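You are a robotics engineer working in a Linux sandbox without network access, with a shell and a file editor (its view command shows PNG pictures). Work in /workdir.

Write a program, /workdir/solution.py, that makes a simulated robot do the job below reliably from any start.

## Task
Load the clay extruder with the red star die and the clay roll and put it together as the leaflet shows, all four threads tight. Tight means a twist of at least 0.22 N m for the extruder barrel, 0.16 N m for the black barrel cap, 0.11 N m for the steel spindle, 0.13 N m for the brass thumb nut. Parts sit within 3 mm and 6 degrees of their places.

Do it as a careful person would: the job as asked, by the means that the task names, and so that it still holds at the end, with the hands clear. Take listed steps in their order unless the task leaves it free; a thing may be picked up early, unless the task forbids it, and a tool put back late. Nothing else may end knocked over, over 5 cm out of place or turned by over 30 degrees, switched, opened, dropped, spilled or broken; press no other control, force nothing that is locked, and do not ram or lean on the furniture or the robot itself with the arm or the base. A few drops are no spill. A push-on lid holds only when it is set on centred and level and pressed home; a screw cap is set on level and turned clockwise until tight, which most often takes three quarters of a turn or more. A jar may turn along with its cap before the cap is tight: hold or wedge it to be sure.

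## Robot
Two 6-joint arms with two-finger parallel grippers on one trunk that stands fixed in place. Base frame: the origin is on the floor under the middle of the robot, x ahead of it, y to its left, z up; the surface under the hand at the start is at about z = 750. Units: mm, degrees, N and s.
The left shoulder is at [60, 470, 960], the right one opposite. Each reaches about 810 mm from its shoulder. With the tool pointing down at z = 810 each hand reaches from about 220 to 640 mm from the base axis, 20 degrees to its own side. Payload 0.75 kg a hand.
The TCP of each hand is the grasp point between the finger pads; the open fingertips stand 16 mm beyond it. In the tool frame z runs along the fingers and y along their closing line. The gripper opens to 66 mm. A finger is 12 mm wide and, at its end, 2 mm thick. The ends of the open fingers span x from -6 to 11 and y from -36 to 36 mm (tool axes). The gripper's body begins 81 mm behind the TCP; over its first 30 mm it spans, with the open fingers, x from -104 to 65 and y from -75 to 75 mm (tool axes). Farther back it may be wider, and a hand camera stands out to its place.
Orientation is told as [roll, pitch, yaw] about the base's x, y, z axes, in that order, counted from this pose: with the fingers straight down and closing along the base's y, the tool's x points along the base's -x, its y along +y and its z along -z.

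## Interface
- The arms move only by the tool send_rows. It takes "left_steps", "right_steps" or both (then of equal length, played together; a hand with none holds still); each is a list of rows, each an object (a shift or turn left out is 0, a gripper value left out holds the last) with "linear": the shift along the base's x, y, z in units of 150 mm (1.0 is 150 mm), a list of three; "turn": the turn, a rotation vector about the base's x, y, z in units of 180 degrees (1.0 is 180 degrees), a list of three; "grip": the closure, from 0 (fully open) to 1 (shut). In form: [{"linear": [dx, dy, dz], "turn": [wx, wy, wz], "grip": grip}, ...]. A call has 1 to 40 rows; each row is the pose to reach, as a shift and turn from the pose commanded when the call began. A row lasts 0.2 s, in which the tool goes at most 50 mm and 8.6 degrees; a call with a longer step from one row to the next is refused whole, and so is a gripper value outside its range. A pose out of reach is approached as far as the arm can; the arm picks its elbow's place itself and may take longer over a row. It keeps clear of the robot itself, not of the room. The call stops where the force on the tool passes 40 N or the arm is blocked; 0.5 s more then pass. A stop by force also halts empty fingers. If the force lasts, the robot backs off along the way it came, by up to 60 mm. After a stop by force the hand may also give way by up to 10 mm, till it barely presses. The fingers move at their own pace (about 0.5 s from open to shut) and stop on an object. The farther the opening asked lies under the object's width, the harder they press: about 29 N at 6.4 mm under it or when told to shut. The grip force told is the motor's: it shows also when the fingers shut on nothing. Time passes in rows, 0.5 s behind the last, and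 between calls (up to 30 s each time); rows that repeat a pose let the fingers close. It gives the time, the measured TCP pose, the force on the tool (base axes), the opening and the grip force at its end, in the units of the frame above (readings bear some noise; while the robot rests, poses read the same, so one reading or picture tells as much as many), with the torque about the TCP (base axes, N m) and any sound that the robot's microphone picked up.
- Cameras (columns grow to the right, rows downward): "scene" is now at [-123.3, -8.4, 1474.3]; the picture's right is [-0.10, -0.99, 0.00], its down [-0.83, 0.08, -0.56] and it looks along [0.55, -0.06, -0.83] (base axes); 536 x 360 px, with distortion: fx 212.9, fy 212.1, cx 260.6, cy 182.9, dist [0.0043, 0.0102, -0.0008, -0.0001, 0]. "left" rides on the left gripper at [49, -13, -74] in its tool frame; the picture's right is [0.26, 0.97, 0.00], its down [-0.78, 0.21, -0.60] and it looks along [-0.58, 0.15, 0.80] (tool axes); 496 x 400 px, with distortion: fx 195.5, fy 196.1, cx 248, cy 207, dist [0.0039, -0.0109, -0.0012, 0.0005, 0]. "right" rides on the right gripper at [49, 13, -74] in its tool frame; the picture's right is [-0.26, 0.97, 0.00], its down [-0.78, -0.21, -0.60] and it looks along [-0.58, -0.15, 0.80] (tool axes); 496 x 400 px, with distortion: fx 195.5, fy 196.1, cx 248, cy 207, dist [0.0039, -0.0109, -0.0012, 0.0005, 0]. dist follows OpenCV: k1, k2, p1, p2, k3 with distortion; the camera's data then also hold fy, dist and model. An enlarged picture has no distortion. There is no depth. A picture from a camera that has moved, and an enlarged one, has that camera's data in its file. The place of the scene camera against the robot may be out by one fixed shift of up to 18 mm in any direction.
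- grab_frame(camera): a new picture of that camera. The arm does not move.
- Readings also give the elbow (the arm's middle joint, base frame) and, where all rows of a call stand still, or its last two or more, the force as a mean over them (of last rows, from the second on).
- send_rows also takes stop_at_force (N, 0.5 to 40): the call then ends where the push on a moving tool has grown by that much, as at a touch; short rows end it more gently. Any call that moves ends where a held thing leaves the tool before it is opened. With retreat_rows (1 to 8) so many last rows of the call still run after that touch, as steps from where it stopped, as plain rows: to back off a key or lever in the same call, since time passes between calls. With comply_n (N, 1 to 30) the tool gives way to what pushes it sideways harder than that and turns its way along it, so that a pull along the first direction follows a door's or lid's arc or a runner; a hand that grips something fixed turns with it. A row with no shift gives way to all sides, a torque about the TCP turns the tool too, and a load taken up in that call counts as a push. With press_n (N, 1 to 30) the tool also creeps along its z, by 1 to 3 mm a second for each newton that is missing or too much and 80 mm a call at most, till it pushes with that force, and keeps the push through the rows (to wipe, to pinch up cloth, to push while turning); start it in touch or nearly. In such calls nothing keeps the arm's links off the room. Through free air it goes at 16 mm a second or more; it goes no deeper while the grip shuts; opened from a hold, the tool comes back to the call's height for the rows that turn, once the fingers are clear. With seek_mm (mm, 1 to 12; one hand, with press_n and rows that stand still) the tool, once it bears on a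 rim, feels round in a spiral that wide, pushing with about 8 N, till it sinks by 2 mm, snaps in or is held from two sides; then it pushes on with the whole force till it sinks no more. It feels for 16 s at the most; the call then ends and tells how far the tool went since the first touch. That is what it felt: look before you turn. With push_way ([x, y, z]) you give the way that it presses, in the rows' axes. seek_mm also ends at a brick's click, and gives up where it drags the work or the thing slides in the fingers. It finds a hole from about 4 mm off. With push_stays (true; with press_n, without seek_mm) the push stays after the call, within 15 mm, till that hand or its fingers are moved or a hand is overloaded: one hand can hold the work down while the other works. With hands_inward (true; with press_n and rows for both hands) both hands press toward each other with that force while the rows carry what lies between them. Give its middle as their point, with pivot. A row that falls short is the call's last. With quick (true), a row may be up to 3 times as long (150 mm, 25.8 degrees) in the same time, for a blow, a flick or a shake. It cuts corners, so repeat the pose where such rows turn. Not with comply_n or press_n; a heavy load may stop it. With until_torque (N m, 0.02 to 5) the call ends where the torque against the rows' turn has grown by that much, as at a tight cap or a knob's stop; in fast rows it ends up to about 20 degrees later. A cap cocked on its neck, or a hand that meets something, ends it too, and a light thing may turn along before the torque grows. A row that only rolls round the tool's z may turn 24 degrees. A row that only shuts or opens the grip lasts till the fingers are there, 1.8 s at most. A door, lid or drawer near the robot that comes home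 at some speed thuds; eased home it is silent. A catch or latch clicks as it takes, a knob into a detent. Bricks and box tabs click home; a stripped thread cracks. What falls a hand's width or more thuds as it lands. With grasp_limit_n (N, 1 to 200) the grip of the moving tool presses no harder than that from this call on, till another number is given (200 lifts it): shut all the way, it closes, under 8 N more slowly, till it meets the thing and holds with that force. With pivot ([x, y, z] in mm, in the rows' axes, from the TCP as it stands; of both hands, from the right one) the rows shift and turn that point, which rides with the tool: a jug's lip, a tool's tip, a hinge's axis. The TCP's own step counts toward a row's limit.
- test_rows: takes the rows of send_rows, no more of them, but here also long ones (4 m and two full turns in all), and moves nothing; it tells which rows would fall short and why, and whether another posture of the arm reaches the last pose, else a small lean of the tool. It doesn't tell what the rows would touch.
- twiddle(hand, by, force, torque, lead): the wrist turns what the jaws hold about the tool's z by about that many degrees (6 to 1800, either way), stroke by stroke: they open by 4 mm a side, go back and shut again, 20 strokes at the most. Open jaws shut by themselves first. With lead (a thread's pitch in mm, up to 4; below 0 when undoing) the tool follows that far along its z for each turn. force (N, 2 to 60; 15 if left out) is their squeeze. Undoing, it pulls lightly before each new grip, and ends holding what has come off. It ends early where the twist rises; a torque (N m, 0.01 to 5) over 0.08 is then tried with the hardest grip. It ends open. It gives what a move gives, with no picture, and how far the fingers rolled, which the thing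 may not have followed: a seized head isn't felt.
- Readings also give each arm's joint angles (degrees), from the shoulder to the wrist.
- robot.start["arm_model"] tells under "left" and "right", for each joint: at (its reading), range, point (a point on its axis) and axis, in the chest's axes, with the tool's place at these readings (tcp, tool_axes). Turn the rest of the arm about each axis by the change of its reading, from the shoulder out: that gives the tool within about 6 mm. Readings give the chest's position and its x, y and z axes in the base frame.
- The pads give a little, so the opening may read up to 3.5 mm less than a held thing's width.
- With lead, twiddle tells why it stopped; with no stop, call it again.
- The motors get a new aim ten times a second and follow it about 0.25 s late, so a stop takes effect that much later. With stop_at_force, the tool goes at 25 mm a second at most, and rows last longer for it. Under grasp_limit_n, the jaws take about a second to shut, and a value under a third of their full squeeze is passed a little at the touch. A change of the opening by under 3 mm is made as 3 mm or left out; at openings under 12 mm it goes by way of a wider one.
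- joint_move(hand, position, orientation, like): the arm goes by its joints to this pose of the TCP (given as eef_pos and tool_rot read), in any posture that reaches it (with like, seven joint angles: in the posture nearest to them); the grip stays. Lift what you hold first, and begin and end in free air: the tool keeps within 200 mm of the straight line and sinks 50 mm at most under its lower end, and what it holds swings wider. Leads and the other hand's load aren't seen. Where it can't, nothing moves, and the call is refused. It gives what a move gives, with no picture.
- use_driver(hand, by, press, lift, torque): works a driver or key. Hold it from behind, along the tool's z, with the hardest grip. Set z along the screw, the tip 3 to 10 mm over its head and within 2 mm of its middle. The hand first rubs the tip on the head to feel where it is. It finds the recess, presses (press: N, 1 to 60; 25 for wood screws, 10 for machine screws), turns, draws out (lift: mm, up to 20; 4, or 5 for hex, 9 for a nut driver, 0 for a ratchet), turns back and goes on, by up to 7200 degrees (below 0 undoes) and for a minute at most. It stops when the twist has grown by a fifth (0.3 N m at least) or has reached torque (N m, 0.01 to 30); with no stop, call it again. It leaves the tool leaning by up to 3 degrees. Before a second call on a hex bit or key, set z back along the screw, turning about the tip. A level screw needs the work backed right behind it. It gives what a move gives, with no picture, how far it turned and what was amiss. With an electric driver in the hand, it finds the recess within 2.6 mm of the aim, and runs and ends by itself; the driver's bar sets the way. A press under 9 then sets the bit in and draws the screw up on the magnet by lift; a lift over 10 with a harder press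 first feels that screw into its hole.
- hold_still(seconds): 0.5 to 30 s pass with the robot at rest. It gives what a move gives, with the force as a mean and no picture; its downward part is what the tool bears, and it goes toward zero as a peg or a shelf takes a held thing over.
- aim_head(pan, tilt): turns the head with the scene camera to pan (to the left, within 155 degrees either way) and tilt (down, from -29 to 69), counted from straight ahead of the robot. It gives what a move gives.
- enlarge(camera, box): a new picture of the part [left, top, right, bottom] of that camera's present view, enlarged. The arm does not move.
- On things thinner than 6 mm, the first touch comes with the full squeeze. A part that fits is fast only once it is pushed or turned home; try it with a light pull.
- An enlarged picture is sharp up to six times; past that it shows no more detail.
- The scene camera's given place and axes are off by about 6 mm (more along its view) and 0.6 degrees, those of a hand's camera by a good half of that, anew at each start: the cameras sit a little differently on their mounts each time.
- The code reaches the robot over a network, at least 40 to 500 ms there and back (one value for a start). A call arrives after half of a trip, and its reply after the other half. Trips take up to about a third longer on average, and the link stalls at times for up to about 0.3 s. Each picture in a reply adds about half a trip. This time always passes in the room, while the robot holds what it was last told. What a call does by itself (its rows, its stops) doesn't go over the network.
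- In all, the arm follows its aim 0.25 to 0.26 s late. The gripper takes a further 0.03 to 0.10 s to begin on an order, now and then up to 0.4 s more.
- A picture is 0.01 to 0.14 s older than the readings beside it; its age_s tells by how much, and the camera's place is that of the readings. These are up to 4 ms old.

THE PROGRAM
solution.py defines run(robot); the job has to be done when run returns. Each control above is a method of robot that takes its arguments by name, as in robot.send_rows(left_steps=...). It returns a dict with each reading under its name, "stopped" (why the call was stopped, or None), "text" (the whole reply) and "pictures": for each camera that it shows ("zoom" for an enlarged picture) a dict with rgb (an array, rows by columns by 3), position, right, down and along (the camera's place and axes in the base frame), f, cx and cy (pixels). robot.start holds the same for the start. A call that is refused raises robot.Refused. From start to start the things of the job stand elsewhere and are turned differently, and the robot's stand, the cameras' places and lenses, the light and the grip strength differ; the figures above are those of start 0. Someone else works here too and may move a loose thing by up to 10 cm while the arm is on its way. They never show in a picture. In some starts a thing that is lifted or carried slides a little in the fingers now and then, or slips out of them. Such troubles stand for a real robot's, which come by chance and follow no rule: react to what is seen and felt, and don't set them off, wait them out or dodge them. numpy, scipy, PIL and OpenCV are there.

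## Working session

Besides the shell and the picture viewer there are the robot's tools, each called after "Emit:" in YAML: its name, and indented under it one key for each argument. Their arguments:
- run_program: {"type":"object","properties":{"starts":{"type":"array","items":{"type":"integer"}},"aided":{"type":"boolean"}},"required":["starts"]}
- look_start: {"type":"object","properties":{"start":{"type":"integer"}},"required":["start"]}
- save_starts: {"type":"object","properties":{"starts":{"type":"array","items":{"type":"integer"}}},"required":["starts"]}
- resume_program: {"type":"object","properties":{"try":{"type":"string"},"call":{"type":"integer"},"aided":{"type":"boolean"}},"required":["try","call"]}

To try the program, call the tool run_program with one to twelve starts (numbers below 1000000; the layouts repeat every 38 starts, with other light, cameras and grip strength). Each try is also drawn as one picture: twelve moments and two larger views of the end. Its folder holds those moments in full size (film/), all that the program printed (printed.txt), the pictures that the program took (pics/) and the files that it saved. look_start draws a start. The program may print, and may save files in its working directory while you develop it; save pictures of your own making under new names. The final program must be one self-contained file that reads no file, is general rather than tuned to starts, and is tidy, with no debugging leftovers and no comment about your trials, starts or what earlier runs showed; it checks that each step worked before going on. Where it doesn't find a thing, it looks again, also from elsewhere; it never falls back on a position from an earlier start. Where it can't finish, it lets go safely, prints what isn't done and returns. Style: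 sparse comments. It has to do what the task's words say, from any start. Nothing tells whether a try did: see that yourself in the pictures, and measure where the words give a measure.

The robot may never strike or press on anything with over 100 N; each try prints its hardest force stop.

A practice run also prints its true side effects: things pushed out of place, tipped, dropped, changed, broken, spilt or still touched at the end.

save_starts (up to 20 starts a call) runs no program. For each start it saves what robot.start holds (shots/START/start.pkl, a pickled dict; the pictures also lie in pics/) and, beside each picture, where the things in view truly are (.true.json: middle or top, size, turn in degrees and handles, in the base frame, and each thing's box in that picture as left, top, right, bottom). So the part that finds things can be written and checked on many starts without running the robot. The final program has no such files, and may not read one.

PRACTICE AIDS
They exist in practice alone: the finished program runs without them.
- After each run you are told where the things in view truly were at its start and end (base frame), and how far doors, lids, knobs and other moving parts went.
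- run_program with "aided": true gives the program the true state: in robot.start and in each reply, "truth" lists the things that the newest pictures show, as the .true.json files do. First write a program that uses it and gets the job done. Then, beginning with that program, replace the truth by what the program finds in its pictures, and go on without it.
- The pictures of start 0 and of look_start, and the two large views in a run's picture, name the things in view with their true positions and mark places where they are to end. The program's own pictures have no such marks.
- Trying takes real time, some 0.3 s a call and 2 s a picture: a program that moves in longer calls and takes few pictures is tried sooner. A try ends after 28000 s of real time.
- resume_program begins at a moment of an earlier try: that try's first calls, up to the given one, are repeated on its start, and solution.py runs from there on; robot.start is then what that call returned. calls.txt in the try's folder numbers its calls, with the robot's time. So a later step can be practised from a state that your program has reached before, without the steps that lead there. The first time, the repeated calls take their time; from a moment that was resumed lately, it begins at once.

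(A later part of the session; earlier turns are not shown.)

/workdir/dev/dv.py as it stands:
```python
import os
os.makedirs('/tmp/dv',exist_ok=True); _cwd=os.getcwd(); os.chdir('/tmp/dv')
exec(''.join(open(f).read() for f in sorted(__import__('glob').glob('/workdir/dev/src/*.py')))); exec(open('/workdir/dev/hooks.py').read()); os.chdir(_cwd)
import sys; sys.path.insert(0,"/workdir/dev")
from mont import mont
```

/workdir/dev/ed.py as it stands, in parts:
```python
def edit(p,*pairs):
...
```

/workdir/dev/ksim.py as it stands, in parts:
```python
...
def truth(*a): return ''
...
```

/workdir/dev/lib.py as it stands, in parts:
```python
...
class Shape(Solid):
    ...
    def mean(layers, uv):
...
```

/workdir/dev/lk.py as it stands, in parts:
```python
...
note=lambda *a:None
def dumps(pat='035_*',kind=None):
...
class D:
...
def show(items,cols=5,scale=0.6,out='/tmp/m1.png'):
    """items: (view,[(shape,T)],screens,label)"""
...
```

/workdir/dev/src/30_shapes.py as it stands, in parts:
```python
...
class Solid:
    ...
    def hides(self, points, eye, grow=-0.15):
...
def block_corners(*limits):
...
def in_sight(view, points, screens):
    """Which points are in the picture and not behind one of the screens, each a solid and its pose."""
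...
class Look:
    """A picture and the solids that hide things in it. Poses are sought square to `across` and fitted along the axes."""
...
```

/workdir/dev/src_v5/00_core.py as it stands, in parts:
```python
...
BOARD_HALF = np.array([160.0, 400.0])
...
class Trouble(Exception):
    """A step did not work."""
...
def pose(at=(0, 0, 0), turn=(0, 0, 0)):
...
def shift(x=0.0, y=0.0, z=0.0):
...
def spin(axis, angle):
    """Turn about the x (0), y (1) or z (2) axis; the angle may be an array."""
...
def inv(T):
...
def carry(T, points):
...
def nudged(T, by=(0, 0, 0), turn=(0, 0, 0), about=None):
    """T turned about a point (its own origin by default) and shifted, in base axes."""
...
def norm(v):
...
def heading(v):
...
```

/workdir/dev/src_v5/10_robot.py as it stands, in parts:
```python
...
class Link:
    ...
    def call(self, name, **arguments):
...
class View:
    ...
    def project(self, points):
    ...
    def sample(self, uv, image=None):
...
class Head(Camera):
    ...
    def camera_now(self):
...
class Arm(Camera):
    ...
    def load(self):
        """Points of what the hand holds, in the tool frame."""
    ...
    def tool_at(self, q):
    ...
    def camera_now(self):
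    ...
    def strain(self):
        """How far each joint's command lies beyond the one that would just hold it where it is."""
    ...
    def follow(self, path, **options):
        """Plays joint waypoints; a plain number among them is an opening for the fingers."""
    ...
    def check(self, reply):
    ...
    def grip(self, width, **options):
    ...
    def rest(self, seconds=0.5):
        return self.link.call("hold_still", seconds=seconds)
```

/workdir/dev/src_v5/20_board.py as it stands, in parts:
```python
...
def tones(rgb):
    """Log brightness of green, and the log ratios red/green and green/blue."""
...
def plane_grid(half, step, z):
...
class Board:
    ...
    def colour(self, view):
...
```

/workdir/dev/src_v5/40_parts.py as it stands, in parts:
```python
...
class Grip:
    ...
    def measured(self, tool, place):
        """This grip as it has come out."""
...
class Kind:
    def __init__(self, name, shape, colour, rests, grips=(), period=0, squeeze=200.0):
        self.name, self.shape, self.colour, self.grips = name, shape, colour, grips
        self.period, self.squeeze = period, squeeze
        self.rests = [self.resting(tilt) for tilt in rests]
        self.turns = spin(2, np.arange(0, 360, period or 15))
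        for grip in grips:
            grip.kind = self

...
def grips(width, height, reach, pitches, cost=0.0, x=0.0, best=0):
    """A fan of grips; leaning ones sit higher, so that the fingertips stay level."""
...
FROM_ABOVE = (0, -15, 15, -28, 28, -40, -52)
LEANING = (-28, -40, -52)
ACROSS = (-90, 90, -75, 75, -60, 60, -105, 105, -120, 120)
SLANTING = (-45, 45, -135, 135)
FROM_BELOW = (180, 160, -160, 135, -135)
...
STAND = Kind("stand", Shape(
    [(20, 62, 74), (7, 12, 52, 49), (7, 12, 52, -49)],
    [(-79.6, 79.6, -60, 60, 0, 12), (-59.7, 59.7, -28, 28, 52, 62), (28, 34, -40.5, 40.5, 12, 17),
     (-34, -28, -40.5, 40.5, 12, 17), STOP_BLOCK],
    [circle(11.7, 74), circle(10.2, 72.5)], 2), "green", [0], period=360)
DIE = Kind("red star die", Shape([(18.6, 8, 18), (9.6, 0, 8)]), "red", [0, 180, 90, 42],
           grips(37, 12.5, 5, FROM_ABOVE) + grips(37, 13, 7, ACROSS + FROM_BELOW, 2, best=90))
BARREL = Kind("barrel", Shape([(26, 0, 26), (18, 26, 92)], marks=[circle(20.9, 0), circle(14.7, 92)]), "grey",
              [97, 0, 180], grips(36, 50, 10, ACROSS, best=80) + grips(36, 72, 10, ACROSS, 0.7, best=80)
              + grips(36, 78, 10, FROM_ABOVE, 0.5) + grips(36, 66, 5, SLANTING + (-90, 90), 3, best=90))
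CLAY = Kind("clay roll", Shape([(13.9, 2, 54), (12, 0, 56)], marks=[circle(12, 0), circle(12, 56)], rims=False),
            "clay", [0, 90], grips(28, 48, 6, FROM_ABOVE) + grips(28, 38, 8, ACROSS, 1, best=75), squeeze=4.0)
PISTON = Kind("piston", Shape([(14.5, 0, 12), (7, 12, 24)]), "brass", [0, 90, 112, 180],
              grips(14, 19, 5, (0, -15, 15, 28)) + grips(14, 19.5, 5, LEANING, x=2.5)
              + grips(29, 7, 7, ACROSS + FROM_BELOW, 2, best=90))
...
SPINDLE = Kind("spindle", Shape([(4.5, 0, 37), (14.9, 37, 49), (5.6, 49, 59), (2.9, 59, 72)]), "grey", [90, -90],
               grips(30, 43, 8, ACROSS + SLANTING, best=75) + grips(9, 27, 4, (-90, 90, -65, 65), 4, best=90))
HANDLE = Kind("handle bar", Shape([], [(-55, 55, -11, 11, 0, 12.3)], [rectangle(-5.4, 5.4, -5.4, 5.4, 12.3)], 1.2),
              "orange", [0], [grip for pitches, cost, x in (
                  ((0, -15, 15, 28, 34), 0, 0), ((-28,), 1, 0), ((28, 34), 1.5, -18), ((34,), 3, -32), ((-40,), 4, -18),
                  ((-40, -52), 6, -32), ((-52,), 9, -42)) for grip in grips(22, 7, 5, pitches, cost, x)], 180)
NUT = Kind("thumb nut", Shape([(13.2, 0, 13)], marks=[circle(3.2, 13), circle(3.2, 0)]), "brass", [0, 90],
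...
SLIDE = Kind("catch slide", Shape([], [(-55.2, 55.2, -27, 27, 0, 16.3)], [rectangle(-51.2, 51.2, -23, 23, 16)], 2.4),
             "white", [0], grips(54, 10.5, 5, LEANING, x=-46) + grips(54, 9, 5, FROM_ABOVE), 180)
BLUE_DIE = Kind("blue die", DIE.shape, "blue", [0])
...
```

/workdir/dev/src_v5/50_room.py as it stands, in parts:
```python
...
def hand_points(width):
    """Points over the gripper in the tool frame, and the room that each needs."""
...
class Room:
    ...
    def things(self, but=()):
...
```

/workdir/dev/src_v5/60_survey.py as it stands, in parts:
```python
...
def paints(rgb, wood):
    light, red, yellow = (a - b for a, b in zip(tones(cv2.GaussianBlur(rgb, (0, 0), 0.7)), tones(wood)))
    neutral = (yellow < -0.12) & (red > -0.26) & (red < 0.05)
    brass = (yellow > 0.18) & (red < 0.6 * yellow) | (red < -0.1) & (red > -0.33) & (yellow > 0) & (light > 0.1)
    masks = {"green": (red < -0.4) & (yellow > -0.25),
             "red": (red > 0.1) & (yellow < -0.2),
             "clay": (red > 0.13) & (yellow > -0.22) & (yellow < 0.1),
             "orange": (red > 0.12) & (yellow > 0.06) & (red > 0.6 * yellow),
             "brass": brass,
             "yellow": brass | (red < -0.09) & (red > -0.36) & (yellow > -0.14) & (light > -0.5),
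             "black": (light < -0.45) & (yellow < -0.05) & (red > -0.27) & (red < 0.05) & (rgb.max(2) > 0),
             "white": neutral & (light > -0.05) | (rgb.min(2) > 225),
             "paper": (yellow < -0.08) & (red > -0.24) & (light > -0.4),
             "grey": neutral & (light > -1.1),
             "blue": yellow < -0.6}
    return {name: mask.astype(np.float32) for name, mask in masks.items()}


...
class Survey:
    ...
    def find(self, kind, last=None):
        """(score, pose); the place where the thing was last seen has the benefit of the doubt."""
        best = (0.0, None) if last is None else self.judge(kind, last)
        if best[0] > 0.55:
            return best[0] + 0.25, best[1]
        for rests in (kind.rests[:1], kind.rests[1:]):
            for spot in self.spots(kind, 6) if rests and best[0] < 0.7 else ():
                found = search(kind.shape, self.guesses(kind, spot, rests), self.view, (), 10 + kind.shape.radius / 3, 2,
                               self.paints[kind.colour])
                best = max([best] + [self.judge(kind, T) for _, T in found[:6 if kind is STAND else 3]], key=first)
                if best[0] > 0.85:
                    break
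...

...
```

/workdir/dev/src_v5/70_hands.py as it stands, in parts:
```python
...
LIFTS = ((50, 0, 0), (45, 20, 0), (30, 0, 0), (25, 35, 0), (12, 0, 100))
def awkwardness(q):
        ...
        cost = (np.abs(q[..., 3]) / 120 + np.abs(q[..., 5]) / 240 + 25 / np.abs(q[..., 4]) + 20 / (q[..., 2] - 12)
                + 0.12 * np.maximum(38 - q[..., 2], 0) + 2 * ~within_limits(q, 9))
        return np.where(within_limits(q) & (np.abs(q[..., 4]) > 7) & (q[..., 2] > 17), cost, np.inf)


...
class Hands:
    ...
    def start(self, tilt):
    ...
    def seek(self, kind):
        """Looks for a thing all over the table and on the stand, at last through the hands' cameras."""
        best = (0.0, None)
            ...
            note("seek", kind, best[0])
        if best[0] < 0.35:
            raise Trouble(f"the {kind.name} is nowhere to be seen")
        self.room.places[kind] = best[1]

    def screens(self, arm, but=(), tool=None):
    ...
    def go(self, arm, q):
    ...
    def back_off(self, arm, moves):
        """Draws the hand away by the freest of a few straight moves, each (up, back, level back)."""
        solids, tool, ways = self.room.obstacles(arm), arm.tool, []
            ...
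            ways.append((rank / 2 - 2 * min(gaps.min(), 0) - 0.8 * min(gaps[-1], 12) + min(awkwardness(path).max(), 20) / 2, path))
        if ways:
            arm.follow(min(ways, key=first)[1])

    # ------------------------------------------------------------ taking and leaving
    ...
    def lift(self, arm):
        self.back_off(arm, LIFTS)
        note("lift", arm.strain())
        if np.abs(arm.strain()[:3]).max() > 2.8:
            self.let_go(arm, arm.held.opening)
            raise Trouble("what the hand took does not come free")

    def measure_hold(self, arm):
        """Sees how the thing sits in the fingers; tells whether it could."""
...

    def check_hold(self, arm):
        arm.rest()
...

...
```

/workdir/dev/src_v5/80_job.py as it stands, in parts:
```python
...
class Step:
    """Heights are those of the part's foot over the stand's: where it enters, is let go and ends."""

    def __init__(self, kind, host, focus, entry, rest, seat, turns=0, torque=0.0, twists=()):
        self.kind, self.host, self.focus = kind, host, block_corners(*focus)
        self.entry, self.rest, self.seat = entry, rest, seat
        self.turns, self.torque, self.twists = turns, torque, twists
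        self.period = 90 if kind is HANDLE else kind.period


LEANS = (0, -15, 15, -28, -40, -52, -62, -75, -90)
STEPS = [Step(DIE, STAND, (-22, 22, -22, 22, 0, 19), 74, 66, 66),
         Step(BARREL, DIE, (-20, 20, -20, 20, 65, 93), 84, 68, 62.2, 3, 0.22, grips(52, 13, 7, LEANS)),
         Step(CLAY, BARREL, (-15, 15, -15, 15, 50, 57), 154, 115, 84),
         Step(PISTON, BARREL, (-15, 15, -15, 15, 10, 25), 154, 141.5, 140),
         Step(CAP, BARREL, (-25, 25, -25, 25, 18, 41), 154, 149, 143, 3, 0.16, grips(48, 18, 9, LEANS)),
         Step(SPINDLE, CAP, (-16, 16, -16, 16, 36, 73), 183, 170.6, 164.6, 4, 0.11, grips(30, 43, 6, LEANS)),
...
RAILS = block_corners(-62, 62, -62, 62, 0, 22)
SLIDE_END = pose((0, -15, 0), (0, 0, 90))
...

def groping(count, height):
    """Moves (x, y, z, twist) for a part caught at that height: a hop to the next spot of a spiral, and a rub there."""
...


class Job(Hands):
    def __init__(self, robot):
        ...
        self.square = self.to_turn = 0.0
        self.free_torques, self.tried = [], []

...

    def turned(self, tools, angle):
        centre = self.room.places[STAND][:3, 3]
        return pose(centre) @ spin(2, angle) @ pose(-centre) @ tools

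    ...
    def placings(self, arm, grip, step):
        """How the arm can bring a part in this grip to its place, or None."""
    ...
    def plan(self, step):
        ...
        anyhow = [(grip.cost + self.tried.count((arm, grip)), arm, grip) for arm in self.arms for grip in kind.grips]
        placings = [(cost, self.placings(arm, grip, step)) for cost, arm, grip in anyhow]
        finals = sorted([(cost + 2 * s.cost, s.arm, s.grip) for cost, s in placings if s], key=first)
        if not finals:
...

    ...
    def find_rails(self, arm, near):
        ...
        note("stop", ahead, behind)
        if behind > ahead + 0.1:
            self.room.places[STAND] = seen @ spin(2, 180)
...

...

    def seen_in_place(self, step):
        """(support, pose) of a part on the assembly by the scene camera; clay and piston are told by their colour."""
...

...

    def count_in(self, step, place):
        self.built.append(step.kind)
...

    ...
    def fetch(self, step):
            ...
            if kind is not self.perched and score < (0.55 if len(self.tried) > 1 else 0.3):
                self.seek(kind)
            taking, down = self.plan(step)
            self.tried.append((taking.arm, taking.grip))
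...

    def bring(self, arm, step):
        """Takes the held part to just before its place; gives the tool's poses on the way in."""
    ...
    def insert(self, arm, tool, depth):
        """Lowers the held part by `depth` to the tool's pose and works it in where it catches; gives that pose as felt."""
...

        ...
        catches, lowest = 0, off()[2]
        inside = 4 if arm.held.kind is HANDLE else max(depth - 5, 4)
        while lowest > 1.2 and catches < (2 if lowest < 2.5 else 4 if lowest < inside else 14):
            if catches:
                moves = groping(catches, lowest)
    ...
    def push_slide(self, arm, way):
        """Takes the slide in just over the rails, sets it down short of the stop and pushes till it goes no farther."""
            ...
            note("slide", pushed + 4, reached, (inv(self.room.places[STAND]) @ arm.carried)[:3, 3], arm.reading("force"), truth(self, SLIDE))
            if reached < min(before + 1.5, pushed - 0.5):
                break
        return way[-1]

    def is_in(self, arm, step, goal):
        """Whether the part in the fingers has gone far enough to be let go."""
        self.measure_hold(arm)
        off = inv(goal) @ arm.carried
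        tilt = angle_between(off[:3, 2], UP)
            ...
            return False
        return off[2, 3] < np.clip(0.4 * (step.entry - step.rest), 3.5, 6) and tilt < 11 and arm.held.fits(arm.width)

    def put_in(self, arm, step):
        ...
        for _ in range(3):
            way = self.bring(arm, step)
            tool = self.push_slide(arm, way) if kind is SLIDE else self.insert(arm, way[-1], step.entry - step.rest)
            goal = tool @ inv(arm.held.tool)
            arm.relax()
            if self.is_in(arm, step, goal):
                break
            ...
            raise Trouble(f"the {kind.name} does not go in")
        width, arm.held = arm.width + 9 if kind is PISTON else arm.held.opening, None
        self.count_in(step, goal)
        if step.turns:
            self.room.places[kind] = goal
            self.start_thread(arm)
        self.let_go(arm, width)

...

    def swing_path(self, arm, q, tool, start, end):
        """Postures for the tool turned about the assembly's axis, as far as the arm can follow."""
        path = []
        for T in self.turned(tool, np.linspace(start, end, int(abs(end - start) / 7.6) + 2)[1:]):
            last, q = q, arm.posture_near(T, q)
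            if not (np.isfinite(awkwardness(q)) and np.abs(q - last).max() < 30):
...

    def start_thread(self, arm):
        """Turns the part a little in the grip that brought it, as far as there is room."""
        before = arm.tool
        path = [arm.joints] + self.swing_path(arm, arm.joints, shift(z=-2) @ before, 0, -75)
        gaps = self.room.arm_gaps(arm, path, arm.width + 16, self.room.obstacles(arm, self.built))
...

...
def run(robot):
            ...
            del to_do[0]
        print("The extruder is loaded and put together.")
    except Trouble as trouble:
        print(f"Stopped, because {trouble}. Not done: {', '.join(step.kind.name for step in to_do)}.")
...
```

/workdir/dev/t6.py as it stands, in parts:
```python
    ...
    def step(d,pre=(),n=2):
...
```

```bash
cd /workdir/dev; python3 /tmp/a.py paper | sed 's/ || /\n/g' | awk '{printf "%s ", $1; for(i=5;i<=NF;i++) printf "%s ", $i; printf "| "}' | sed 's/ \+/ /g'
```

```text
s0v086 [14.7 15.8] 0 0.00 | s0v101 -0.1] [0. 1.] 0 0.89 | s0v117 -0.1] [-0.4 -2. ] 2 0.89 | s0v119 [-0.4 -2. ] 1 0.89 | s10v085 [15.5 15.4] -6 0.00 | s10v093 [0.5 0. ] -2 0.64 | s13v091 ] [15.9 15.1] -9 0.00 | s13v104 ] [ 0. -1.] 1 0.94 | s16v110 ] [ 15.3 -15.5] 5 0.00 | s16v118 [-0. 0.] 2 0.89 | s16v129 [0.5 0. ] 2 0.88 | s16v140 ] [-0. 0.] 2 0.88 | s16v149 [-0. -0.] 2 0.89 | s16v180 [-0. 0.] 2 0.89 | s16v189 [0.5 0. ] 0 0.91 | s17v119 [ 14.7 -15.8] 0 0.00 | s17v127 [ 0. -2.] 0 0.83 | s18v113 [14.7 15.8] 0 0.00 | s18v122 [ 0. -0.] -2 0.80 | s18v141 ] [ 0. -1.] 2 0.84 | s18v171 [0. 1.] 0 0.76 | s18v183 [-0.5 0. ] -3 0.75 | s18v211 [ 0. -1.] 2 0.76 | s18v224 [0. 1.] 0 0.81 | s19v087 [14.7 15.8] 0 0.00 | s19v102 [ 0.5 -0. ] -2 0.88 | s19v112 -0.1] [-2.3 2. ] 10 0.89 | s19v126 [0. 0.] -2 0.92 | s19v136 [0. 0.] -1 0.92 |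 s19v138 [ 0. -0.] -2 0.92 | s4v097 [ 14.7 -15.8] 0 0.00 | s4v106 [-0. 0.] 3 0.64 | s5v096 [ 14.7 -15.8] 0 0.00 | s5v104 -0.8] [ 0. -1.] 0 0.94 | s5v113 [ 0. -1.] 0 0.94 | s5v123 [ 0. -1.] 0 0.94 | s5v134 [ 0. -1.] 0 0.95 | s6v083 -0. ] [ 14.7 -15.8] 0 0.00 | s6v095 -0.2] [0. 0.] -2 0.95 | s6v122 -0.1] [0. 0.] 2 0.96 | s7v086 -2.5] [-47.1 -9.4] 9 0.21 | s7v101 -0.8] [-49. -0.1] 2 0.97 | 0.8572020530700684 | 
```

```bash
cd /workdir/dev; cat > /tmp/b.py <<'E'
exec(open('/workdir/dev/lk.py').read())
items=[];seen=collections.Counter()
for f in dumps('035_*','slide'):
    d=D(f); s=d.name.split('v')[0]
    if d.by=='measure_hold' and len(d.finds[0][1])<10 and seen[s]<2:
        seen[s]+=1; g=d.finds[0][1][0]
        items.append((d.view,[(SLIDE.shape,d.T),(SLIDE.shape,g)],d.screens,f'{d.name} {d.support:.2f} {(d.T-g)[:3,3].round(1)}'))
show(items,6,0.52)
E
python3 /tmp/b.py
```

```text
(no output)
```

View /tmp/m1.png

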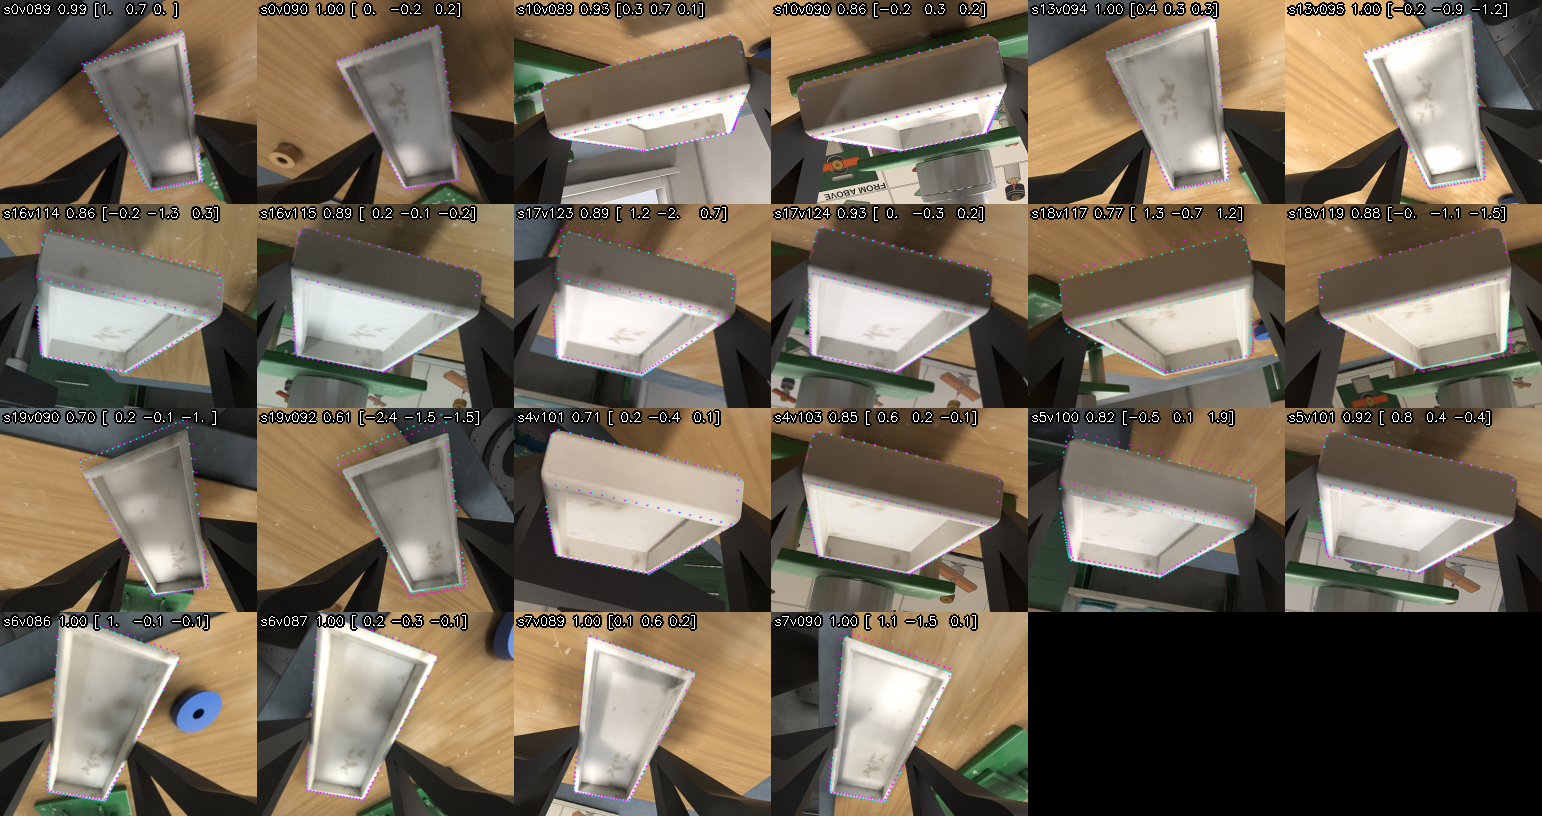

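```bash
cd /workdir/dev; cat ed.py; cat ksim.py; cat build.py
```

```text
def edit(p,*pairs):
    p='/workdir/dev/src/'+p; s=open(p).read()
    for a,b in pairs:
        if isinstance(a,tuple):
            i=s.index(a[0]); j=s.index(a[1],i) if a[1] else len(s); s=s[:i]+b+s[j:]
        else:
            assert s.count(a)==1,(p,a,s.count(a)); s=s.replace(a,b)
    open(p,'w').write(s)
"""Kinematic dry run of the whole job with ideal arms and eyes."""
exec(open('/workdir/dev/sim.py').read().split("if __name__")[0])
OUT=[]; VERB=os.environ.get('V')
def note(*a):
    if VERB and a[0].strip() not in('settle','down','stroke','over'): print('   ',*[x.name if isinstance(x,Kind) else x for x in a])
    if a[0]=='TROUBLE':
        import traceback; OUT.append('!'+str(a[1])+'@'+'/'.join(f.name for f in traceback.extract_tb(a[1].__traceback__)[2:-1]))
    if a[0]=='plan': OUT.append(f"{a[1].name.split()[-1][:3]}:{a[4][0]}{a[5]}"+(f"x{a[6][0]:.0f}" if abs(a[6][0])>12 else '')+f"({a[2]:.0f})"+('>' if a[7] is not None else ''))
    if a[0]=='strokes': OUT.append(f"S{a[1][0]}{a[2]}/{a[4]}")
def truth(*a): return ''
H=[None]
Arm.told_joints=lambda s:s._q
Arm.width=property(lambda s:s._w)

Arm.rest=lambda s,seconds=0:None
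Arm.strain=lambda s:np.zeros(6)
Arm.settle=lambda s,T,*a,**k:s.follow(s.line_path(T,s.joints,99))
def _chk(s,q,what):
    h=H[0]; g=h.room.arm_gaps(s,q,s.width,h.room.obstacles(s),s.load() if what=='swing' else None).min()
    if g<-4: OUT.append(f"<{what}{g:.0f}@{sys._getframe(3).f_code.co_name}>")
def _follow(s,path,**k):
    qs=[]
    for q in path:
        if np.isscalar(q):
            s._w=q if q else H[0].expect-1
        else:
            if np.abs(q-s._q).max()>45: OUT.append(f"<jump{np.abs(q-s._q).max():.0f}@{sys._getframe(1).f_code.co_name}/{sys._getframe(2).f_code.co_name}>")
            if not within_limits(q,0): OUT.append(f"<limit@{sys._getframe(1).f_code.co_name}/{sys._getframe(2).f_code.co_name}>")
            s._q=np.array(q); qs.append(q)
    if qs and s._w>H[0].expect+3: _chk(s,np.array(qs),'follow')
def _swing(s,q):
    _chk(s,np.linspace(s._q,q,30),'swing'); s._q=np.array(q); H[0].swings+=1
Arm.follow=_follow; Arm.swing=_swing
class FakeLook:
    def __init__(s,kind,ok): s.kind,s.ok=kind,ok
    def find(s,shape,guesses,*a): return (0.9 if s.ok and shape is s.kind.shape else 0.0),guesses[0]
    def fit(s,shape,T,*a): return 0.0,T
def _look(self,arm,kind,guesses,span,focus=None):
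    lens=copy.copy(arm.lens); lens.pose=arm.camera_now(); T=guesses[0]
    e=kind.shape.outline(carry(inv(T),lens.eye))[:,:3]
    if focus is not None: e=e[((e>=focus.min(0))&(e<=focus.max(0))).all(1)]
    share=in_sight(lens,carry(T,e),self.screens(arm,[kind])).mean() if len(e) else 0
    if share<0.3 and not(kind is PISTON and arm.held): OUT.append(f"<see {kind.name.split()[-1]} {share:.2f}@{sys._getframe(1).f_code.co_name}{sys._getframe(1).f_lineno%100}>")
    return FakeLook(kind,share>0.1 and len(guesses)<20)
Hands.look=_look
Job.seen_in_place=lambda s,step:(float(step.kind in s.built),s.goal(step.kind,step.seat))
def _seek(self,kind): raise Trouble('lost')
Hands.seek=_seek
def _survey(self,tiles=None):
    for a in self.arms: self.park(a)
    return type('S',(),{'find':lambda s,k:(0,None),'scores':{k:1 for k in self.room.places}})()
Hands.survey=_survey
_push=Job.push_slide
def _ps(s,arm,way):
    f=arm.follow; n=[0]
    def g(path,**k):
        if sys._getframe(1).f_code.co_name!='push_slide': return f(path,**k)
    arm.follow=g
    try: r=_push(s,arm,way)
    finally: del arm.follow
    arm.line(r); return r
Job.push_slide=_ps
Job.tight=staticmethod(lambda *a:True)
_pick=Hands.pick
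def _p(self,st): self.expect=st.grip.width; _pick(self,st)
Hands.pick=_p
_strokes=Job.strokes
def _s(self,step):
    st=_strokes(self,step); self.expect=st.grip.width; return st
Job.strokes=_s
def scramble(h,seed):
    r=np.random.default_rng(seed); old=h.board.frame
    F=pose((r.choice([440,440,490,490,540]) -r.uniform(0,12),r.choice([-70,-20,30,80,130]),760))
    h.board.frame=F; places=h.room.places; h.room=Room(F,h.arms); h.room.fixed.append((LEAFLET,F@shift(205,0,-10)))
    for k in (BLUE_DIE,YELLOW_DIE): h.room.places[k]=F@inv(old)@places[k]
    for k,T in places.items():
        if k in h.room.places: continue
        for n in range(999):
            if k is STAND: P=F@pose((r.uniform(-20,80),r.uniform(-320,320),0),(0,0,r.uniform(0,360)))
            else:
                m=carry(T,k.shape.middle); P=F@pose((r.uniform(-150,150),r.uniform(-360,360),0),(0,0,r.uniform(0,360)))@k.rests[0]
                if n==0 and abs(carry(inv(old),m)[0])<150: P=F@inv(old)@T
            if Room.gaps(carry(P,np.r_[k.shape.skin,k.shape.corners])[None],0.0,h.room.fixed+h.room.things())[0]>12: break
        h.room.places[k]=P
def dry(s):
    h=fake(s%20) if s<20 else None
    if h is None:
        h=fake(s%20); scramble(h,s)
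    H[0]=h; h.swings=0; h.expect=0; OUT.clear(); t0=time.time()
    for a in h.arms: a._q,a._w=a.home,66.
    h.square=float(np.random.default_rng(s).uniform(-45,45))
    S=h.room.places[STAND]; head=f"{s} ({S[0,3]:.0f},{S[1,3]:.0f},y{heading(S[:3,0]):.0f})"
    for step in STEPS:
        try: h.finish(step)
        except Trouble as e:
            OUT.append('FAIL'); h.room.places[step.kind]=h.goal(step.kind,step.seat)
            for a in h.arms: a._q,a._w,a.held=a.home,66.,None
    try: h.free_hands()
    except Trouble as e: OUT.append('END!'+str(e))
    o=[k+('' if n==1 else f'*{n}') for k,n in ((k,len(list(g))) for k,g in itertools.groupby(OUT))]
    if os.environ.get('Q'): o=[x for n,x in enumerate(o) if x[0] in'<!FE' or o[min(n+1,len(o)-1)][0] in'<!F']
    print(head,*o,f"sw{h.swings} {time.time()-t0:.0f}s",flush=True)
if __name__=='__main__':
    L=eval(sys.argv[1]); L=[L] if isinstance(L,int) else list(L)
    for n,s in enumerate(L):
        if len(sys.argv)>2 and n%2!=int(sys.argv[2]): continue
        dry(s)
import sys,glob,os,re
d=os.path.dirname(os.path.abspath(__file__))
src=''.join(open(f).read() for f in sorted(glob.glob(d+'/src/*.py')))
if sys.argv[1:]==['--final']:
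    src=re.sub(r'(?m)^ *note\(.*\n','',src); assert 'note(' not in src and 'truth' not in src
else:
    src+=''.join('\n'+open(d+'/'+f).read() for f in sys.argv[1:])
compile(src,'solution.py','exec')
open(d+'/../solution.py','w').write(src)
```

```bash
cd /workdir/runs; for k in "red star" "barrel 0" "barrel cap" spindle handle thumb; do echo "$k: $(grep -h "inspect $k" 035_start*/log.txt | sed 's/.*inspect [a-z ]*//; s/ T(.*//; s/ \+/ /g; s/\[ /[/; s/\(\.[0-9]\)[0-9]\([] ]\)/\1\2/g' | tr '\n' ';')"; done; grep -h " lift " 035_start*/log.txt | sed 's/.*\[//; s/\]//' | awk '{m=0; for(i=1;i<=3;i++){a=$i<0?-$i:$i; if(a>m)m=a}; printf "%.1f ", m}' | tr ' ' '\n' | sort -n | tail -8 | tr '\n' ' '
```

```text
red star: 0.9 [0.4 -0.0 -0.4];0.9 [-0.7 -0.0 1.4];0.9 [0.5 -0.0 0.4 ];0.9 [0.3 -3.2 3.2];0.9 [0.6 -0.7 0.0];1.0 [-0.1 -0.2 0.0];0.9 [0.2 0.2 1.8];1.0 [0.2 2.0 0.7];0.9 [0.4 -0.0 -0.4];1.0 [0.5 -0.0 -0.0];0.9 [0.5 0.9 0.0];0.9 [0.4 -0.0 -0.3];
barrel 0: 0.9 [-0.0 2.9 -0.0];0.9 [0.3 1.7 -1.8];0.9 [0.2 3.0 -0.4];0.9 [0.0 3.2 -0.1];0.8 [-0.0 0.3 -0.3];0.9 [2.2 0.2 0.1 ];0.9 [0.1 0.0 -0.2];0.9 [0.0 2.0 0.5 ];0.9 [-0.1 -1.3 -1.5];0.9 [-0.1 1.8 -1.8];0.9 [0.4 -1.4 -1.7];0.9 [-0.3 3.4 -0.6];
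barrel cap: 0.9 [0.0 0.1 1.7];0.9 [-0.0 -2.8 2.1];1.0 [-0.1 0.2 1.3];0.9 [0.1 -0.8 0.2];0.9 [-0.0 -0.2 -0.5 ];0.9 [-0.1 -0.0 -0.4];0.9 [0.0 -0.0 -0.6];0.9 [0.1 1.8 0.1];1.0 [-0.0 -1.6 -1.4];0.9 [0.0 -0.1 -0.4];0.9 [-0.1 0.8 0.0];
spindle: 0.9 [0.0 -0.0 -1.2];0.8 [0.4 2.8 -1.7];0.8 [1.2 -2.4 0.9];0.8 [0.5 0.9 -2.0];0.9 [0.9 -0.2 -2.3 ];0.9 [-0.3 1. -1.9];0.9 [0.0 -0.0 -1.2];0.9 [-0.4 0.8 0.0];0.8 [0.0 -0.0 -1.3];0.8 [1.4 -2.4 1.0];0.8 [-0.9 1.3 -0.0];
handle: 0.9 [-0.6 -0.9 0.5];0.7 [-0.3 -0.8 1.8];0.8 [-0.9 2.4 -2.8];0.7 [-1.2 0.0 0.5];0.7 [0.0 0.7 -2.1];0.7 [0.7 -1.5 0.8];0.8 [-0.0 -0.0 0.3];0.7 [0.4 -1.0 0.9];0.8 [0.3 -0.2 0.4];0.8 [0.4 -0.8 1.6];0.6 [-0.2 -0.2 -0.3];
thumb: 0.9 [-0.0 0.1 1.1];0.9 [-0.0 0.1 1.0];1.0 [-1.3 2.5 -0.9 ];0.9 [-0.7 -2. 0.7];1.0 [0.4 1.3 -2.1];1.0 [-0.1 -0.0 -0.5];1.0 [-1.4 2.5 -1.0];1.0 [0.1 0.2 1. ];0.9 [0.8 1.3 -1.7];0.9 [0.2 0.0 -0.9 ];0.9 [0.8 -2.4 -1.1];
0.8 0.8 0.8 1.0 1.0 1.4 5.6 52.5 
```

```bash
cd /workdir/dev; cat > /tmp/e.py <<'E'
import sys; sys.path.insert(0,'/workdir/dev')
from ed import edit
edit('10_robot.py',
('''        return self.link.call("hold_still", seconds=seconds)''','''        self.check(self.link.call("hold_still", seconds=seconds))'''))
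edit('40_parts.py',
('''    def __init__(self, name, shape, colour, rests, grips=(), period=0, squeeze=200.0):
        self.name, self.shape, self.colour, self.grips = name, shape, colour, grips
''','''    """A part. Rests are the tilts at which it can lie; spare grips serve only to move it to a handier spot."""

    def __init__(self, name, shape, colour, rests, grips=(), spare=(), period=0, squeeze=200.0):
        self.name, self.shape, self.colour = name, shape, colour
        self.grips, self.spare = [*grips, *spare], spare
'''),
('''        for grip in grips:
            grip.kind = self''','''        for grip in self.grips:
            grip.kind = self'''),
('grips(37, 12.5, 5, FROM_ABOVE) + grips(37, 13, 7, ACROSS + FROM_BELOW, 2, best=90))',
 'grips(37, 14, 5, FROM_ABOVE), grips(37, 13, 7, ACROSS + FROM_BELOW, 2, best=90))'),
('''grips(30, 43, 8, ACROSS + SLANTING, best=75) + grips(9,''','''grips(30, 43, 8, ACROSS + SLANTING, best=75), grips(9,'''),
('''grips(22, 7, 5, pitches, cost, x)], 180)''','''grips(22, 7, 5, pitches, cost, x)], period=180)'''),
('''grips(54, 10.5, 5, LEANING, x=-46) + grips(54, 9, 5, FROM_ABOVE), 180)''','''grips(54, 10.5, 5, LEANING, x=-46), grips(54, 9, 5, FROM_ABOVE), period=180)'''),
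)
edit('60_survey.py',
('''             "paper":''','''             "pale": (yellow < -0.09) & (red > -0.33),
             "paper":'''))
edit('70_hands.py',
('''                + 0.12 * np.maximum(38 - q[..., 2], 0) + 2''','''                + 0.22 * np.maximum(39 - q[..., 2], 0) + 2'''),
('(q[..., 2] > 17)','(q[..., 2] > 23)'),
('''        """Looks for a thing all over the table and on the stand, at last through the hands' cameras."""''',
 '''        """(score, pose) of a thing sought all over the table and on the stand, at last through the hands' cameras."""'''),
('''        if best[0] < 0.35:
            raise Trouble(f"the {kind.name} is nowhere to be seen")
        self.room.places[kind] = best[1]
''','''        return best
'''),
('''        """Draws the hand away by the freest of a few straight moves, each (up, back, level back)."""''',
 '''        """Draws the hand away by the freest of a few moves, each (up, back, level back); tells how far it fell short."""'''),
('''        if ways:
            arm.follow(min(ways, key=first)[1])
''','''        if not ways:
            return 0.0
        path = min(ways, key=first)[1]
        arm.follow(path)
        return norm((arm.tool_at(path[-1]) - arm.tool)[:3, 3])
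'''),
('''        self.back_off(arm, LIFTS)
        note("lift", arm.strain())
        if np.abs(arm.strain()[:3]).max() > 2.8:
''','''        short = self.back_off(arm, LIFTS)
        note("lift", short)
        if short > 18:
'''),
(('    def measure_hold(self, arm):','    def check_hold'),'''    def measure_hold(self, arm, doubt=0.1):
        """Sees how the thing sits in the fingers; tells whether it could. A large slip has to be seen more clearly."""
        kind, best = arm.held.kind, (0.0, None)
        slight = [(angle, 0) for angle in (0, -4, 4, -9, 9)]
        large = [*itertools.product((0, -4, 4), (0, -4, 4, -8, 8)), *itertools.product(range(-60, 61, 5), [0])]
        for slips, span, handicap in ((slight, 5, 0.0), (large, 14, doubt)):
            if best[0] < 0.8:
                tool, along = arm.tool, arm.camera_now()[:3, 2]
                guesses = [nudged(arm.carried, depth * along, angle * tool[:3, 1], tool[:3, 3]) for angle, depth in slips]
                support, place = self.look(arm, kind, guesses, span).find(kind.shape, guesses, span, (2.5, 5, 2.5, 2.5, 1.2, 2.5))
                best = max(best, (support - handicap, arm.held.measured(arm.tool, place)), key=first)
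        if best[0] > 0.52:
            arm.held = best[1]
        return best[0] > 0.52

'''),
)
edit('80_job.py',
('''        placings = [(cost, self.placings(arm, grip, step)) for cost, arm, grip in anyhow]
''','''        placings = [(cost, self.placings(arm, grip, step)) for cost, arm, grip in anyhow if grip not in kind.spare]
'''),
('''    def turned(self, tools, angle):
        centre = self.room.places[STAND][:3, 3]
''','''    def turned(self, tools, angle, centre=None):
        centre = self.room.places[STAND][:3, 3] if centre is None else centre
'''),
('''        if behind > ahead + 0.1:''','''        if behind > ahead + 0.1 and self.perched is None:'''),
(('    def seen_in_place(self, step):','    def count_in'),'''    def find_slide(self):
        """(support, pose) of the slide near the rails, by what it hides of the stand and the board."""
        place = self.room.places[STAND]
        look = self.look(self.head, STAND, [place], 25, RAILS)
        look.screens = self.room.things([STAND, SLIDE])
        view, stand = look.view, look.find(STAND.shape, [place], 5, (0.2, 0.2, 2, 4, 4, 0.5))[1]
        points = carry(stand, plane_grid((70, 115), 1.0, 13.0)).reshape(-1, 3)
        on_board = (np.abs(carry(inv(self.board.frame), points)[:, :2]) < BOARD_HALF - 12).all(1)
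        points = points[on_board & in_sight(view, points, look.screens + [(STAND.shape, stand)])]
        pale = view.sample(view.project(points)[None], paints(view.rgb, self.board.colour(view))["pale"])[0]

        def covered(T):
            return pale[SLIDE.shape.hides(carry(inv(T), points), carry(inv(T), view.eye), -0.6)]

        seen = stand @ shift(z=12) @ SLIDE_END
        along, aside = [shift(x) for x in range(-45, 10)], [shift(y=y) for y in range(-8, 9)]
        turns, finely = spin(2, np.arange(-12, 12.1, 1.5)), [shift(x / 2) for x in range(-8, 9)]
        for moves in (along, turns, aside, turns, aside, finely):
            seen = max((seen @ move for move in moves), key=lambda T: np.sum(covered(T) - 0.4))
        return covered(seen).sum() / max(len(covered(seen)), 500), place @ inv(stand) @ seen

    def seen_in_place(self, step):
        """(support, pose) of a part on the assembly by the scene camera; clay and piston are told by colour alone."""
        kind, goal = step.kind, self.goal(step.kind, step.seat)
        if kind is SLIDE:
            return self.find_slide()
        if kind in (CLAY, PISTON):
            barrel = self.room.places[BARREL]
            red, yellow = hues(self.look(self.head, BARREL, [barrel], 0).view, barrel @ shift(z=92))
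            return np.mean((yellow > red / 4) & (yellow < red) if kind is CLAY else yellow >= red), goal
        goal = self.room.places[kind] if kind in self.built else goal
        turns = range(0, kind.period or 1, 5)
        guesses = [goal @ pose((0, 0, z), (0, 0, yaw)) for z in (0, -2, 2, 4, 6, 8, 10, 12) for yaw in turns]
        look = self.look(self.head, kind, guesses, 5)
        support, seen = look.find(kind.shape, guesses, 1.5, (0.5, 0.5, 3, 0.7, 0.7, 2))
        return support * np.mean(hues(look.view, seen @ shift(z=18))[0] > 0.3) if kind is DIE else support, seen

    def check_not_fallen(self, kind, found):
        """A part that should be in its place but is clearly found elsewhere is loose again."""
        note("fallen?", kind, found[0])
        if found[0] > 0.6:
            self.built.remove(kind)
            self.room.places[kind] = found[1]
            raise Trouble(f"the {kind.name} did not stay in its place")

    def inspect(self, step):
        """Checks that a part which the hand has left is in its place."""
        kind = step.kind
        self.survey()
        support, seen = self.seen_in_place(step)
        off = inv(self.goal(kind, step.seat)) @ seen
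        note("inspect", kind, support, off[:3, 3], heading(off[:, 0]), truth(self, kind))
        askew = kind is SLIDE and (not -2.7 < off[0, 3] < 4 or abs(off[1, 3]) > 3.5 or abs(heading(off[:, 0])) > 6)
        if support < 0.5:
            self.check_not_fallen(kind, self.seek(kind))
            self.unseen.append(kind)
        elif askew or off[2, 3] > {DIE: 5.5, HANDLE: 6.5}.get(kind, np.inf):
            self.built.remove(kind)
            self.room.places[kind], self.perched = seen, kind
            raise Trouble(f"the {kind.name} is not seated")

    def take_stock(self, step):
        """After a mishap the part may have fallen off its place, or into it."""
        kind, survey = step.kind, self.survey()
        if kind in self.built:
            self.check_not_fallen(kind, survey.find(kind))
        elif kind is not self.perched and survey.scores.get(kind, 0.0) < 0.6:
            support, seen = self.seen_in_place(step)
            note("in place?", kind, support)
            if support > 0.66:
                self.count_in(step, seen if kind is HANDLE else self.goal(kind, step.seat))

'''),
('''        self.free_torques, self.tried = [], []''','''        self.free_torques, self.tried, self.unseen = [], [], []'''),
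('''                self.seek(kind)
            taking''','''                score, place = self.seek(kind)
                if score < 0.35:
                    raise Trouble(f"the {kind.name} is nowhere to be seen")
                self.room.places[kind] = place
            taking'''),
('''        inside = 4 if arm.held.kind is HANDLE else max(depth - 5, 4)
        while lowest > 1.2 and catches < (2 if lowest < 2.5 else 4 if lowest < inside else 14):
''','''        home, inside = min(depth / 4, 3), 4 if arm.held.kind is HANDLE else max(depth - 5, 4)
        while lowest > 1.2 and catches < (1 if lowest < home else 2 if lowest < 2.5 else 4 if lowest < inside else 14):
'''),
('''            if reached < min(before + 1.5, pushed - 0.5):''','''            if pushed and reached < min(before + 1.5, pushed - 1.5):'''),
('''        return way[-1]

    def is_in(self, arm, step, goal):
        """Whether the part in the fingers has gone far enough to be let go."""
        self.measure_hold(arm)
''','''        return way[-1]

    def is_in(self, arm, step, goal, depth):
        """Whether the part in the fingers has gone far enough to be let go."""
        self.measure_hold(arm, 0.22)
'''),
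('''np.clip(0.4 * (step.entry - step.rest), 3.5, 6) and''','''np.clip(0.48 * depth, 3.5, 6) and'''),
('''            way = self.bring(arm, step)
            tool = self.push_slide(arm, way) if kind is SLIDE else self.insert(arm, way[-1], step.entry - step.rest)
''','''            way, depth = self.bring(arm, step), step.entry - step.rest
            fingers = carry(arm.held.tool, hand_points(arm.width)[0])
            short = depth - fingers[norm(fingers[:, :2]) < step.rim, 2].min(initial=depth)
            note("short", short)
            tool = self.push_slide(arm, way) if kind is SLIDE else self.insert(arm, shift(z=short) @ way[-1], depth - short)
'''),
('''            if self.is_in(arm, step, goal):''','''            if self.is_in(arm, step, goal, depth - short):'''),
('''    """Heights are those of the part's foot over the stand's: where it enters, is let go and ends."""

    def __init__(self, kind, host, focus, entry, rest, seat, turns=0, torque=0.0, twists=()):
        self.kind, self.host, self.focus = kind, host, block_corners(*focus)
''','''    """Heights are those of the part's foot over the stand's: where it enters, is let go and ends.

    Fingers that come within `rim` of the axis land on the host."""

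    def __init__(self, kind, host, focus, entry, rest, seat, turns=0, torque=0.0, twists=(), rim=0.0):
        self.kind, self.host, self.focus, self.rim = kind, host, block_corners(*focus), rim
'''),
('74, 66, 66),','74, 66, 66, rim=23),'),('154, 115, 84),','154, 115, 84, rim=23),'),
('''    def swing_path(self, arm, q, tool, start, end):
        """Postures for the tool turned about the assembly's axis, as far as the arm can follow."""
        path = []
        for T in self.turned(tool, np.linspace(start, end, int(abs(end - start) / 7.6) + 2)[1:]):
''','''    def swing_path(self, arm, q, tool, start, end, centre=None):
        """Postures for the tool turned about the assembly's axis, as far as the arm can follow."""
        path = []
        for T in self.turned(tool, np.linspace(start, end, int(abs(end - start) / 7.6) + 2)[1:], centre):
'''),
('''        width, arm.held = arm.width + 9 if kind is PISTON else arm.held.opening, None
        self.count_in(step, goal)
        if step.turns:
            self.room.places[kind] = goal
            self.start_thread(arm)
''','''        width, middle = arm.width + 9 if kind is PISTON else arm.held.opening, carry(arm.carried, kind.shape.middle)
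        arm.held = None
        self.count_in(step, goal)
        if step.turns:
            self.room.places[kind] = goal
            self.start_thread(arm, middle)
'''),
('def start_thread(self, arm):','def start_thread(self, arm, centre):'),
('shift(z=-2) @ before, 0, -75)','shift(z=-2) @ before, 0, -75, centre)'),
('''def groping(count''','''def hues(view, T):
    """The log ratios red/green and green/blue over a patch round this pose."""
    return tones(view.sample(view.project(carry(T, plane_grid((9, 9), 1.0, 0.0)))))[1:]


def groping(count'''),
('''        print("The extruder is loaded and put together.")
''','''        if job.unseen:
            print(f"All steps were made, but not seen in place: {', '.join(kind.name for kind in job.unseen)}.")
        else:
            print("The extruder is loaded and put together.")
'''),
)
E
python3 /tmp/e.py; python3 build.py hooks.py dev.py t15.py; sed -i 's/def _seek(self,kind): raise Trouble(.lost.)/def _seek(self,kind): return 0.0,None/' ksim.py; cat dv.py | head; cat > /tmp/b.py <<'E'
exec(open('/workdir/dev/lk.py').read())
H={}
for f in dumps('035_*'):
    if not any(glob.glob(f[:-4]+f'_{k}.jpg') for k in ('slide','barrel','die')): continue
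    d=D(f)
    if d.by!='seen_in_place': continue
    s=d.name.split('v')[0][1:]
    if s not in H: H[s]=load(f'/workdir/runs/035_start{s}/start.pkl')[1]; H[s].unseen=[]
    h=H[s]; h.room.places=d.places; h.built=[STAND]
    h.look=lambda *a,**k: Look(d.view,h.room.things([a[1]]))
    if d.kind is SLIDE:
        if int(d.name.split('v')[1])>128: continue
        c,T=h.find_slide(); o=inv(h.goal(SLIDE,12))@T; print(d.name,f'sl {o[0,3]:.1f},{o[1,3]:.0f},{heading(o[:,0]):.0f} {c:.2f}',end=' | ')
    elif d.kind is DIE: print(d.name,'die',round(h.seen_in_place(STEPS[0])[0],2),end=' | ')
    elif not d.finds: print('cp',round(h.seen_in_place(STEPS[2])[0],2),round(h.seen_in_place(STEPS[3])[0],2),end=' | ')
E
python3 /tmp/b.py
```

```text
import os
os.makedirs('/tmp/dv',exist_ok=True); _cwd=os.getcwd(); os.chdir('/tmp/dv')
exec(''.join(open(f).read() for f in sorted(__import__('glob').glob('/workdir/dev/src/*.py')))); exec(open('/workdir/dev/hooks.py').read()); os.chdir(_cwd)
import sys; sys.path.insert(0,"/workdir/dev")
from mont import mont
s0v001 die 0.0 | s0v009 die 1.0 | cp 0.0 0.0 | cp 1.0 0.0 | cp 1.0 0.0 | cp 0.0 1.0 | s0v086 sl 14.7,16,0 0.00 | s0v101 sl -0.5,-0,-1 1.00 | s0v117 sl -1.5,0,3 0.99 | s0v119 sl -1.5,0,3 0.99 | s10v001 die 0.0 | s10v012 die 0.98 | cp 0.0 0.0 | cp 1.0 0.0 | cp 1.0 0.0 | cp 0.0 1.0 | s10v085 sl 15.5,15,-6 0.00 | s10v093 sl -1.0,0,-2 0.99 | s13v001 die 0.0 | s13v009 die 1.0 | cp 0.0 0.0 | cp 1.0 0.0 | cp 1.0 0.0 | cp 0.0 1.0 | s13v091 sl 15.9,15,-9 0.00 | s13v104 sl -0.5,0,2 0.99 | s16v001 die 0.0 | s16v009 die 0.94 | cp 0.0 0.0 | cp 1.0 0.0 | cp 1.0 0.0 | cp 0.0 1.0 | s16v110 sl 15.3,-15,5 0.00 | s16v118 sl -0.5,0,1 1.00 | s17v001 die 0.0 | s17v009 die 0.97 | cp 0.0 0.0 | cp 1.0 0.0 | cp 1.0 0.0 | cp 0.0 1.0 | s17v119 sl 14.7,-16,-0 0.00 |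 s17v127 sl -0.5,0,2 0.99 | s18v001 die 0.0 | s18v040 die 1.0 | cp 0.02 0.0 | cp 1.0 0.0 | cp 1.0 0.0 | cp 0.0 1.0 | s18v113 sl 17.6,14,-24 0.16 | s18v122 sl -1.0,-0,-2 1.00 | s19v001 die 0.0 | s19v015 die 0.98 | cp 0.0 0.0 | cp 1.0 0.0 | cp 1.0 0.0 | cp 0.0 1.0 | s19v087 sl 14.7,16,-0 0.00 | s19v102 sl -0.5,0,-1 0.99 | s19v112 sl -2.8,2,10 0.99 | s19v126 sl -1.0,1,0 0.99 | s4v001 die 0.0 | s4v023 die 1.0 | cp 0.0 0.0 | cp 1.0 0.0 | cp 1.0 0.0 | cp 0.0 1.0 | s4v097 sl 14.7,-16,0 0.00 | s4v106 sl -1.0,-0,2 0.99 | s5v001 die 0.0 | s5v012 die 1.0 | cp 0.0 0.0 | cp 1.0 0.0 | cp 1.0 0.0 | cp 0.0 1.0 | s5v096 sl 14.7,-16,0 0.01 | s5v104 sl -0.5,-0,2 1.00 | s5v113 sl 0.0,-0,2 1.00 | s5v123 sl 0.0,-0,2 1.00 | s6v001 die 0.0 | s6v009 die 0.97 | cp 0.0 0.0 | cp 1.0 0.0 | cp 1.0 0.0 | cp 0.0 1.0 | s6v083 sl 14.7,-16,-0 0.00 | s6v095 sl -2.0,-0,-2 0.99 | s6v122 sl -2.0,-1,0 0.99 | s7v001 die 0.0 | s7v009 die 0.97 | cp 0.0 0.0 | cp 1.0 0.0 | cp 1.0 0.0 | cp 0.0 1.0 | s7v086 sl -47.1,-9,9 0.09 | s7v101 sl -24.5,0,-0 0.97 | s9v001 die 0.0 | s9v009 die 0.95 | cp 0.0 0.0 | 
```

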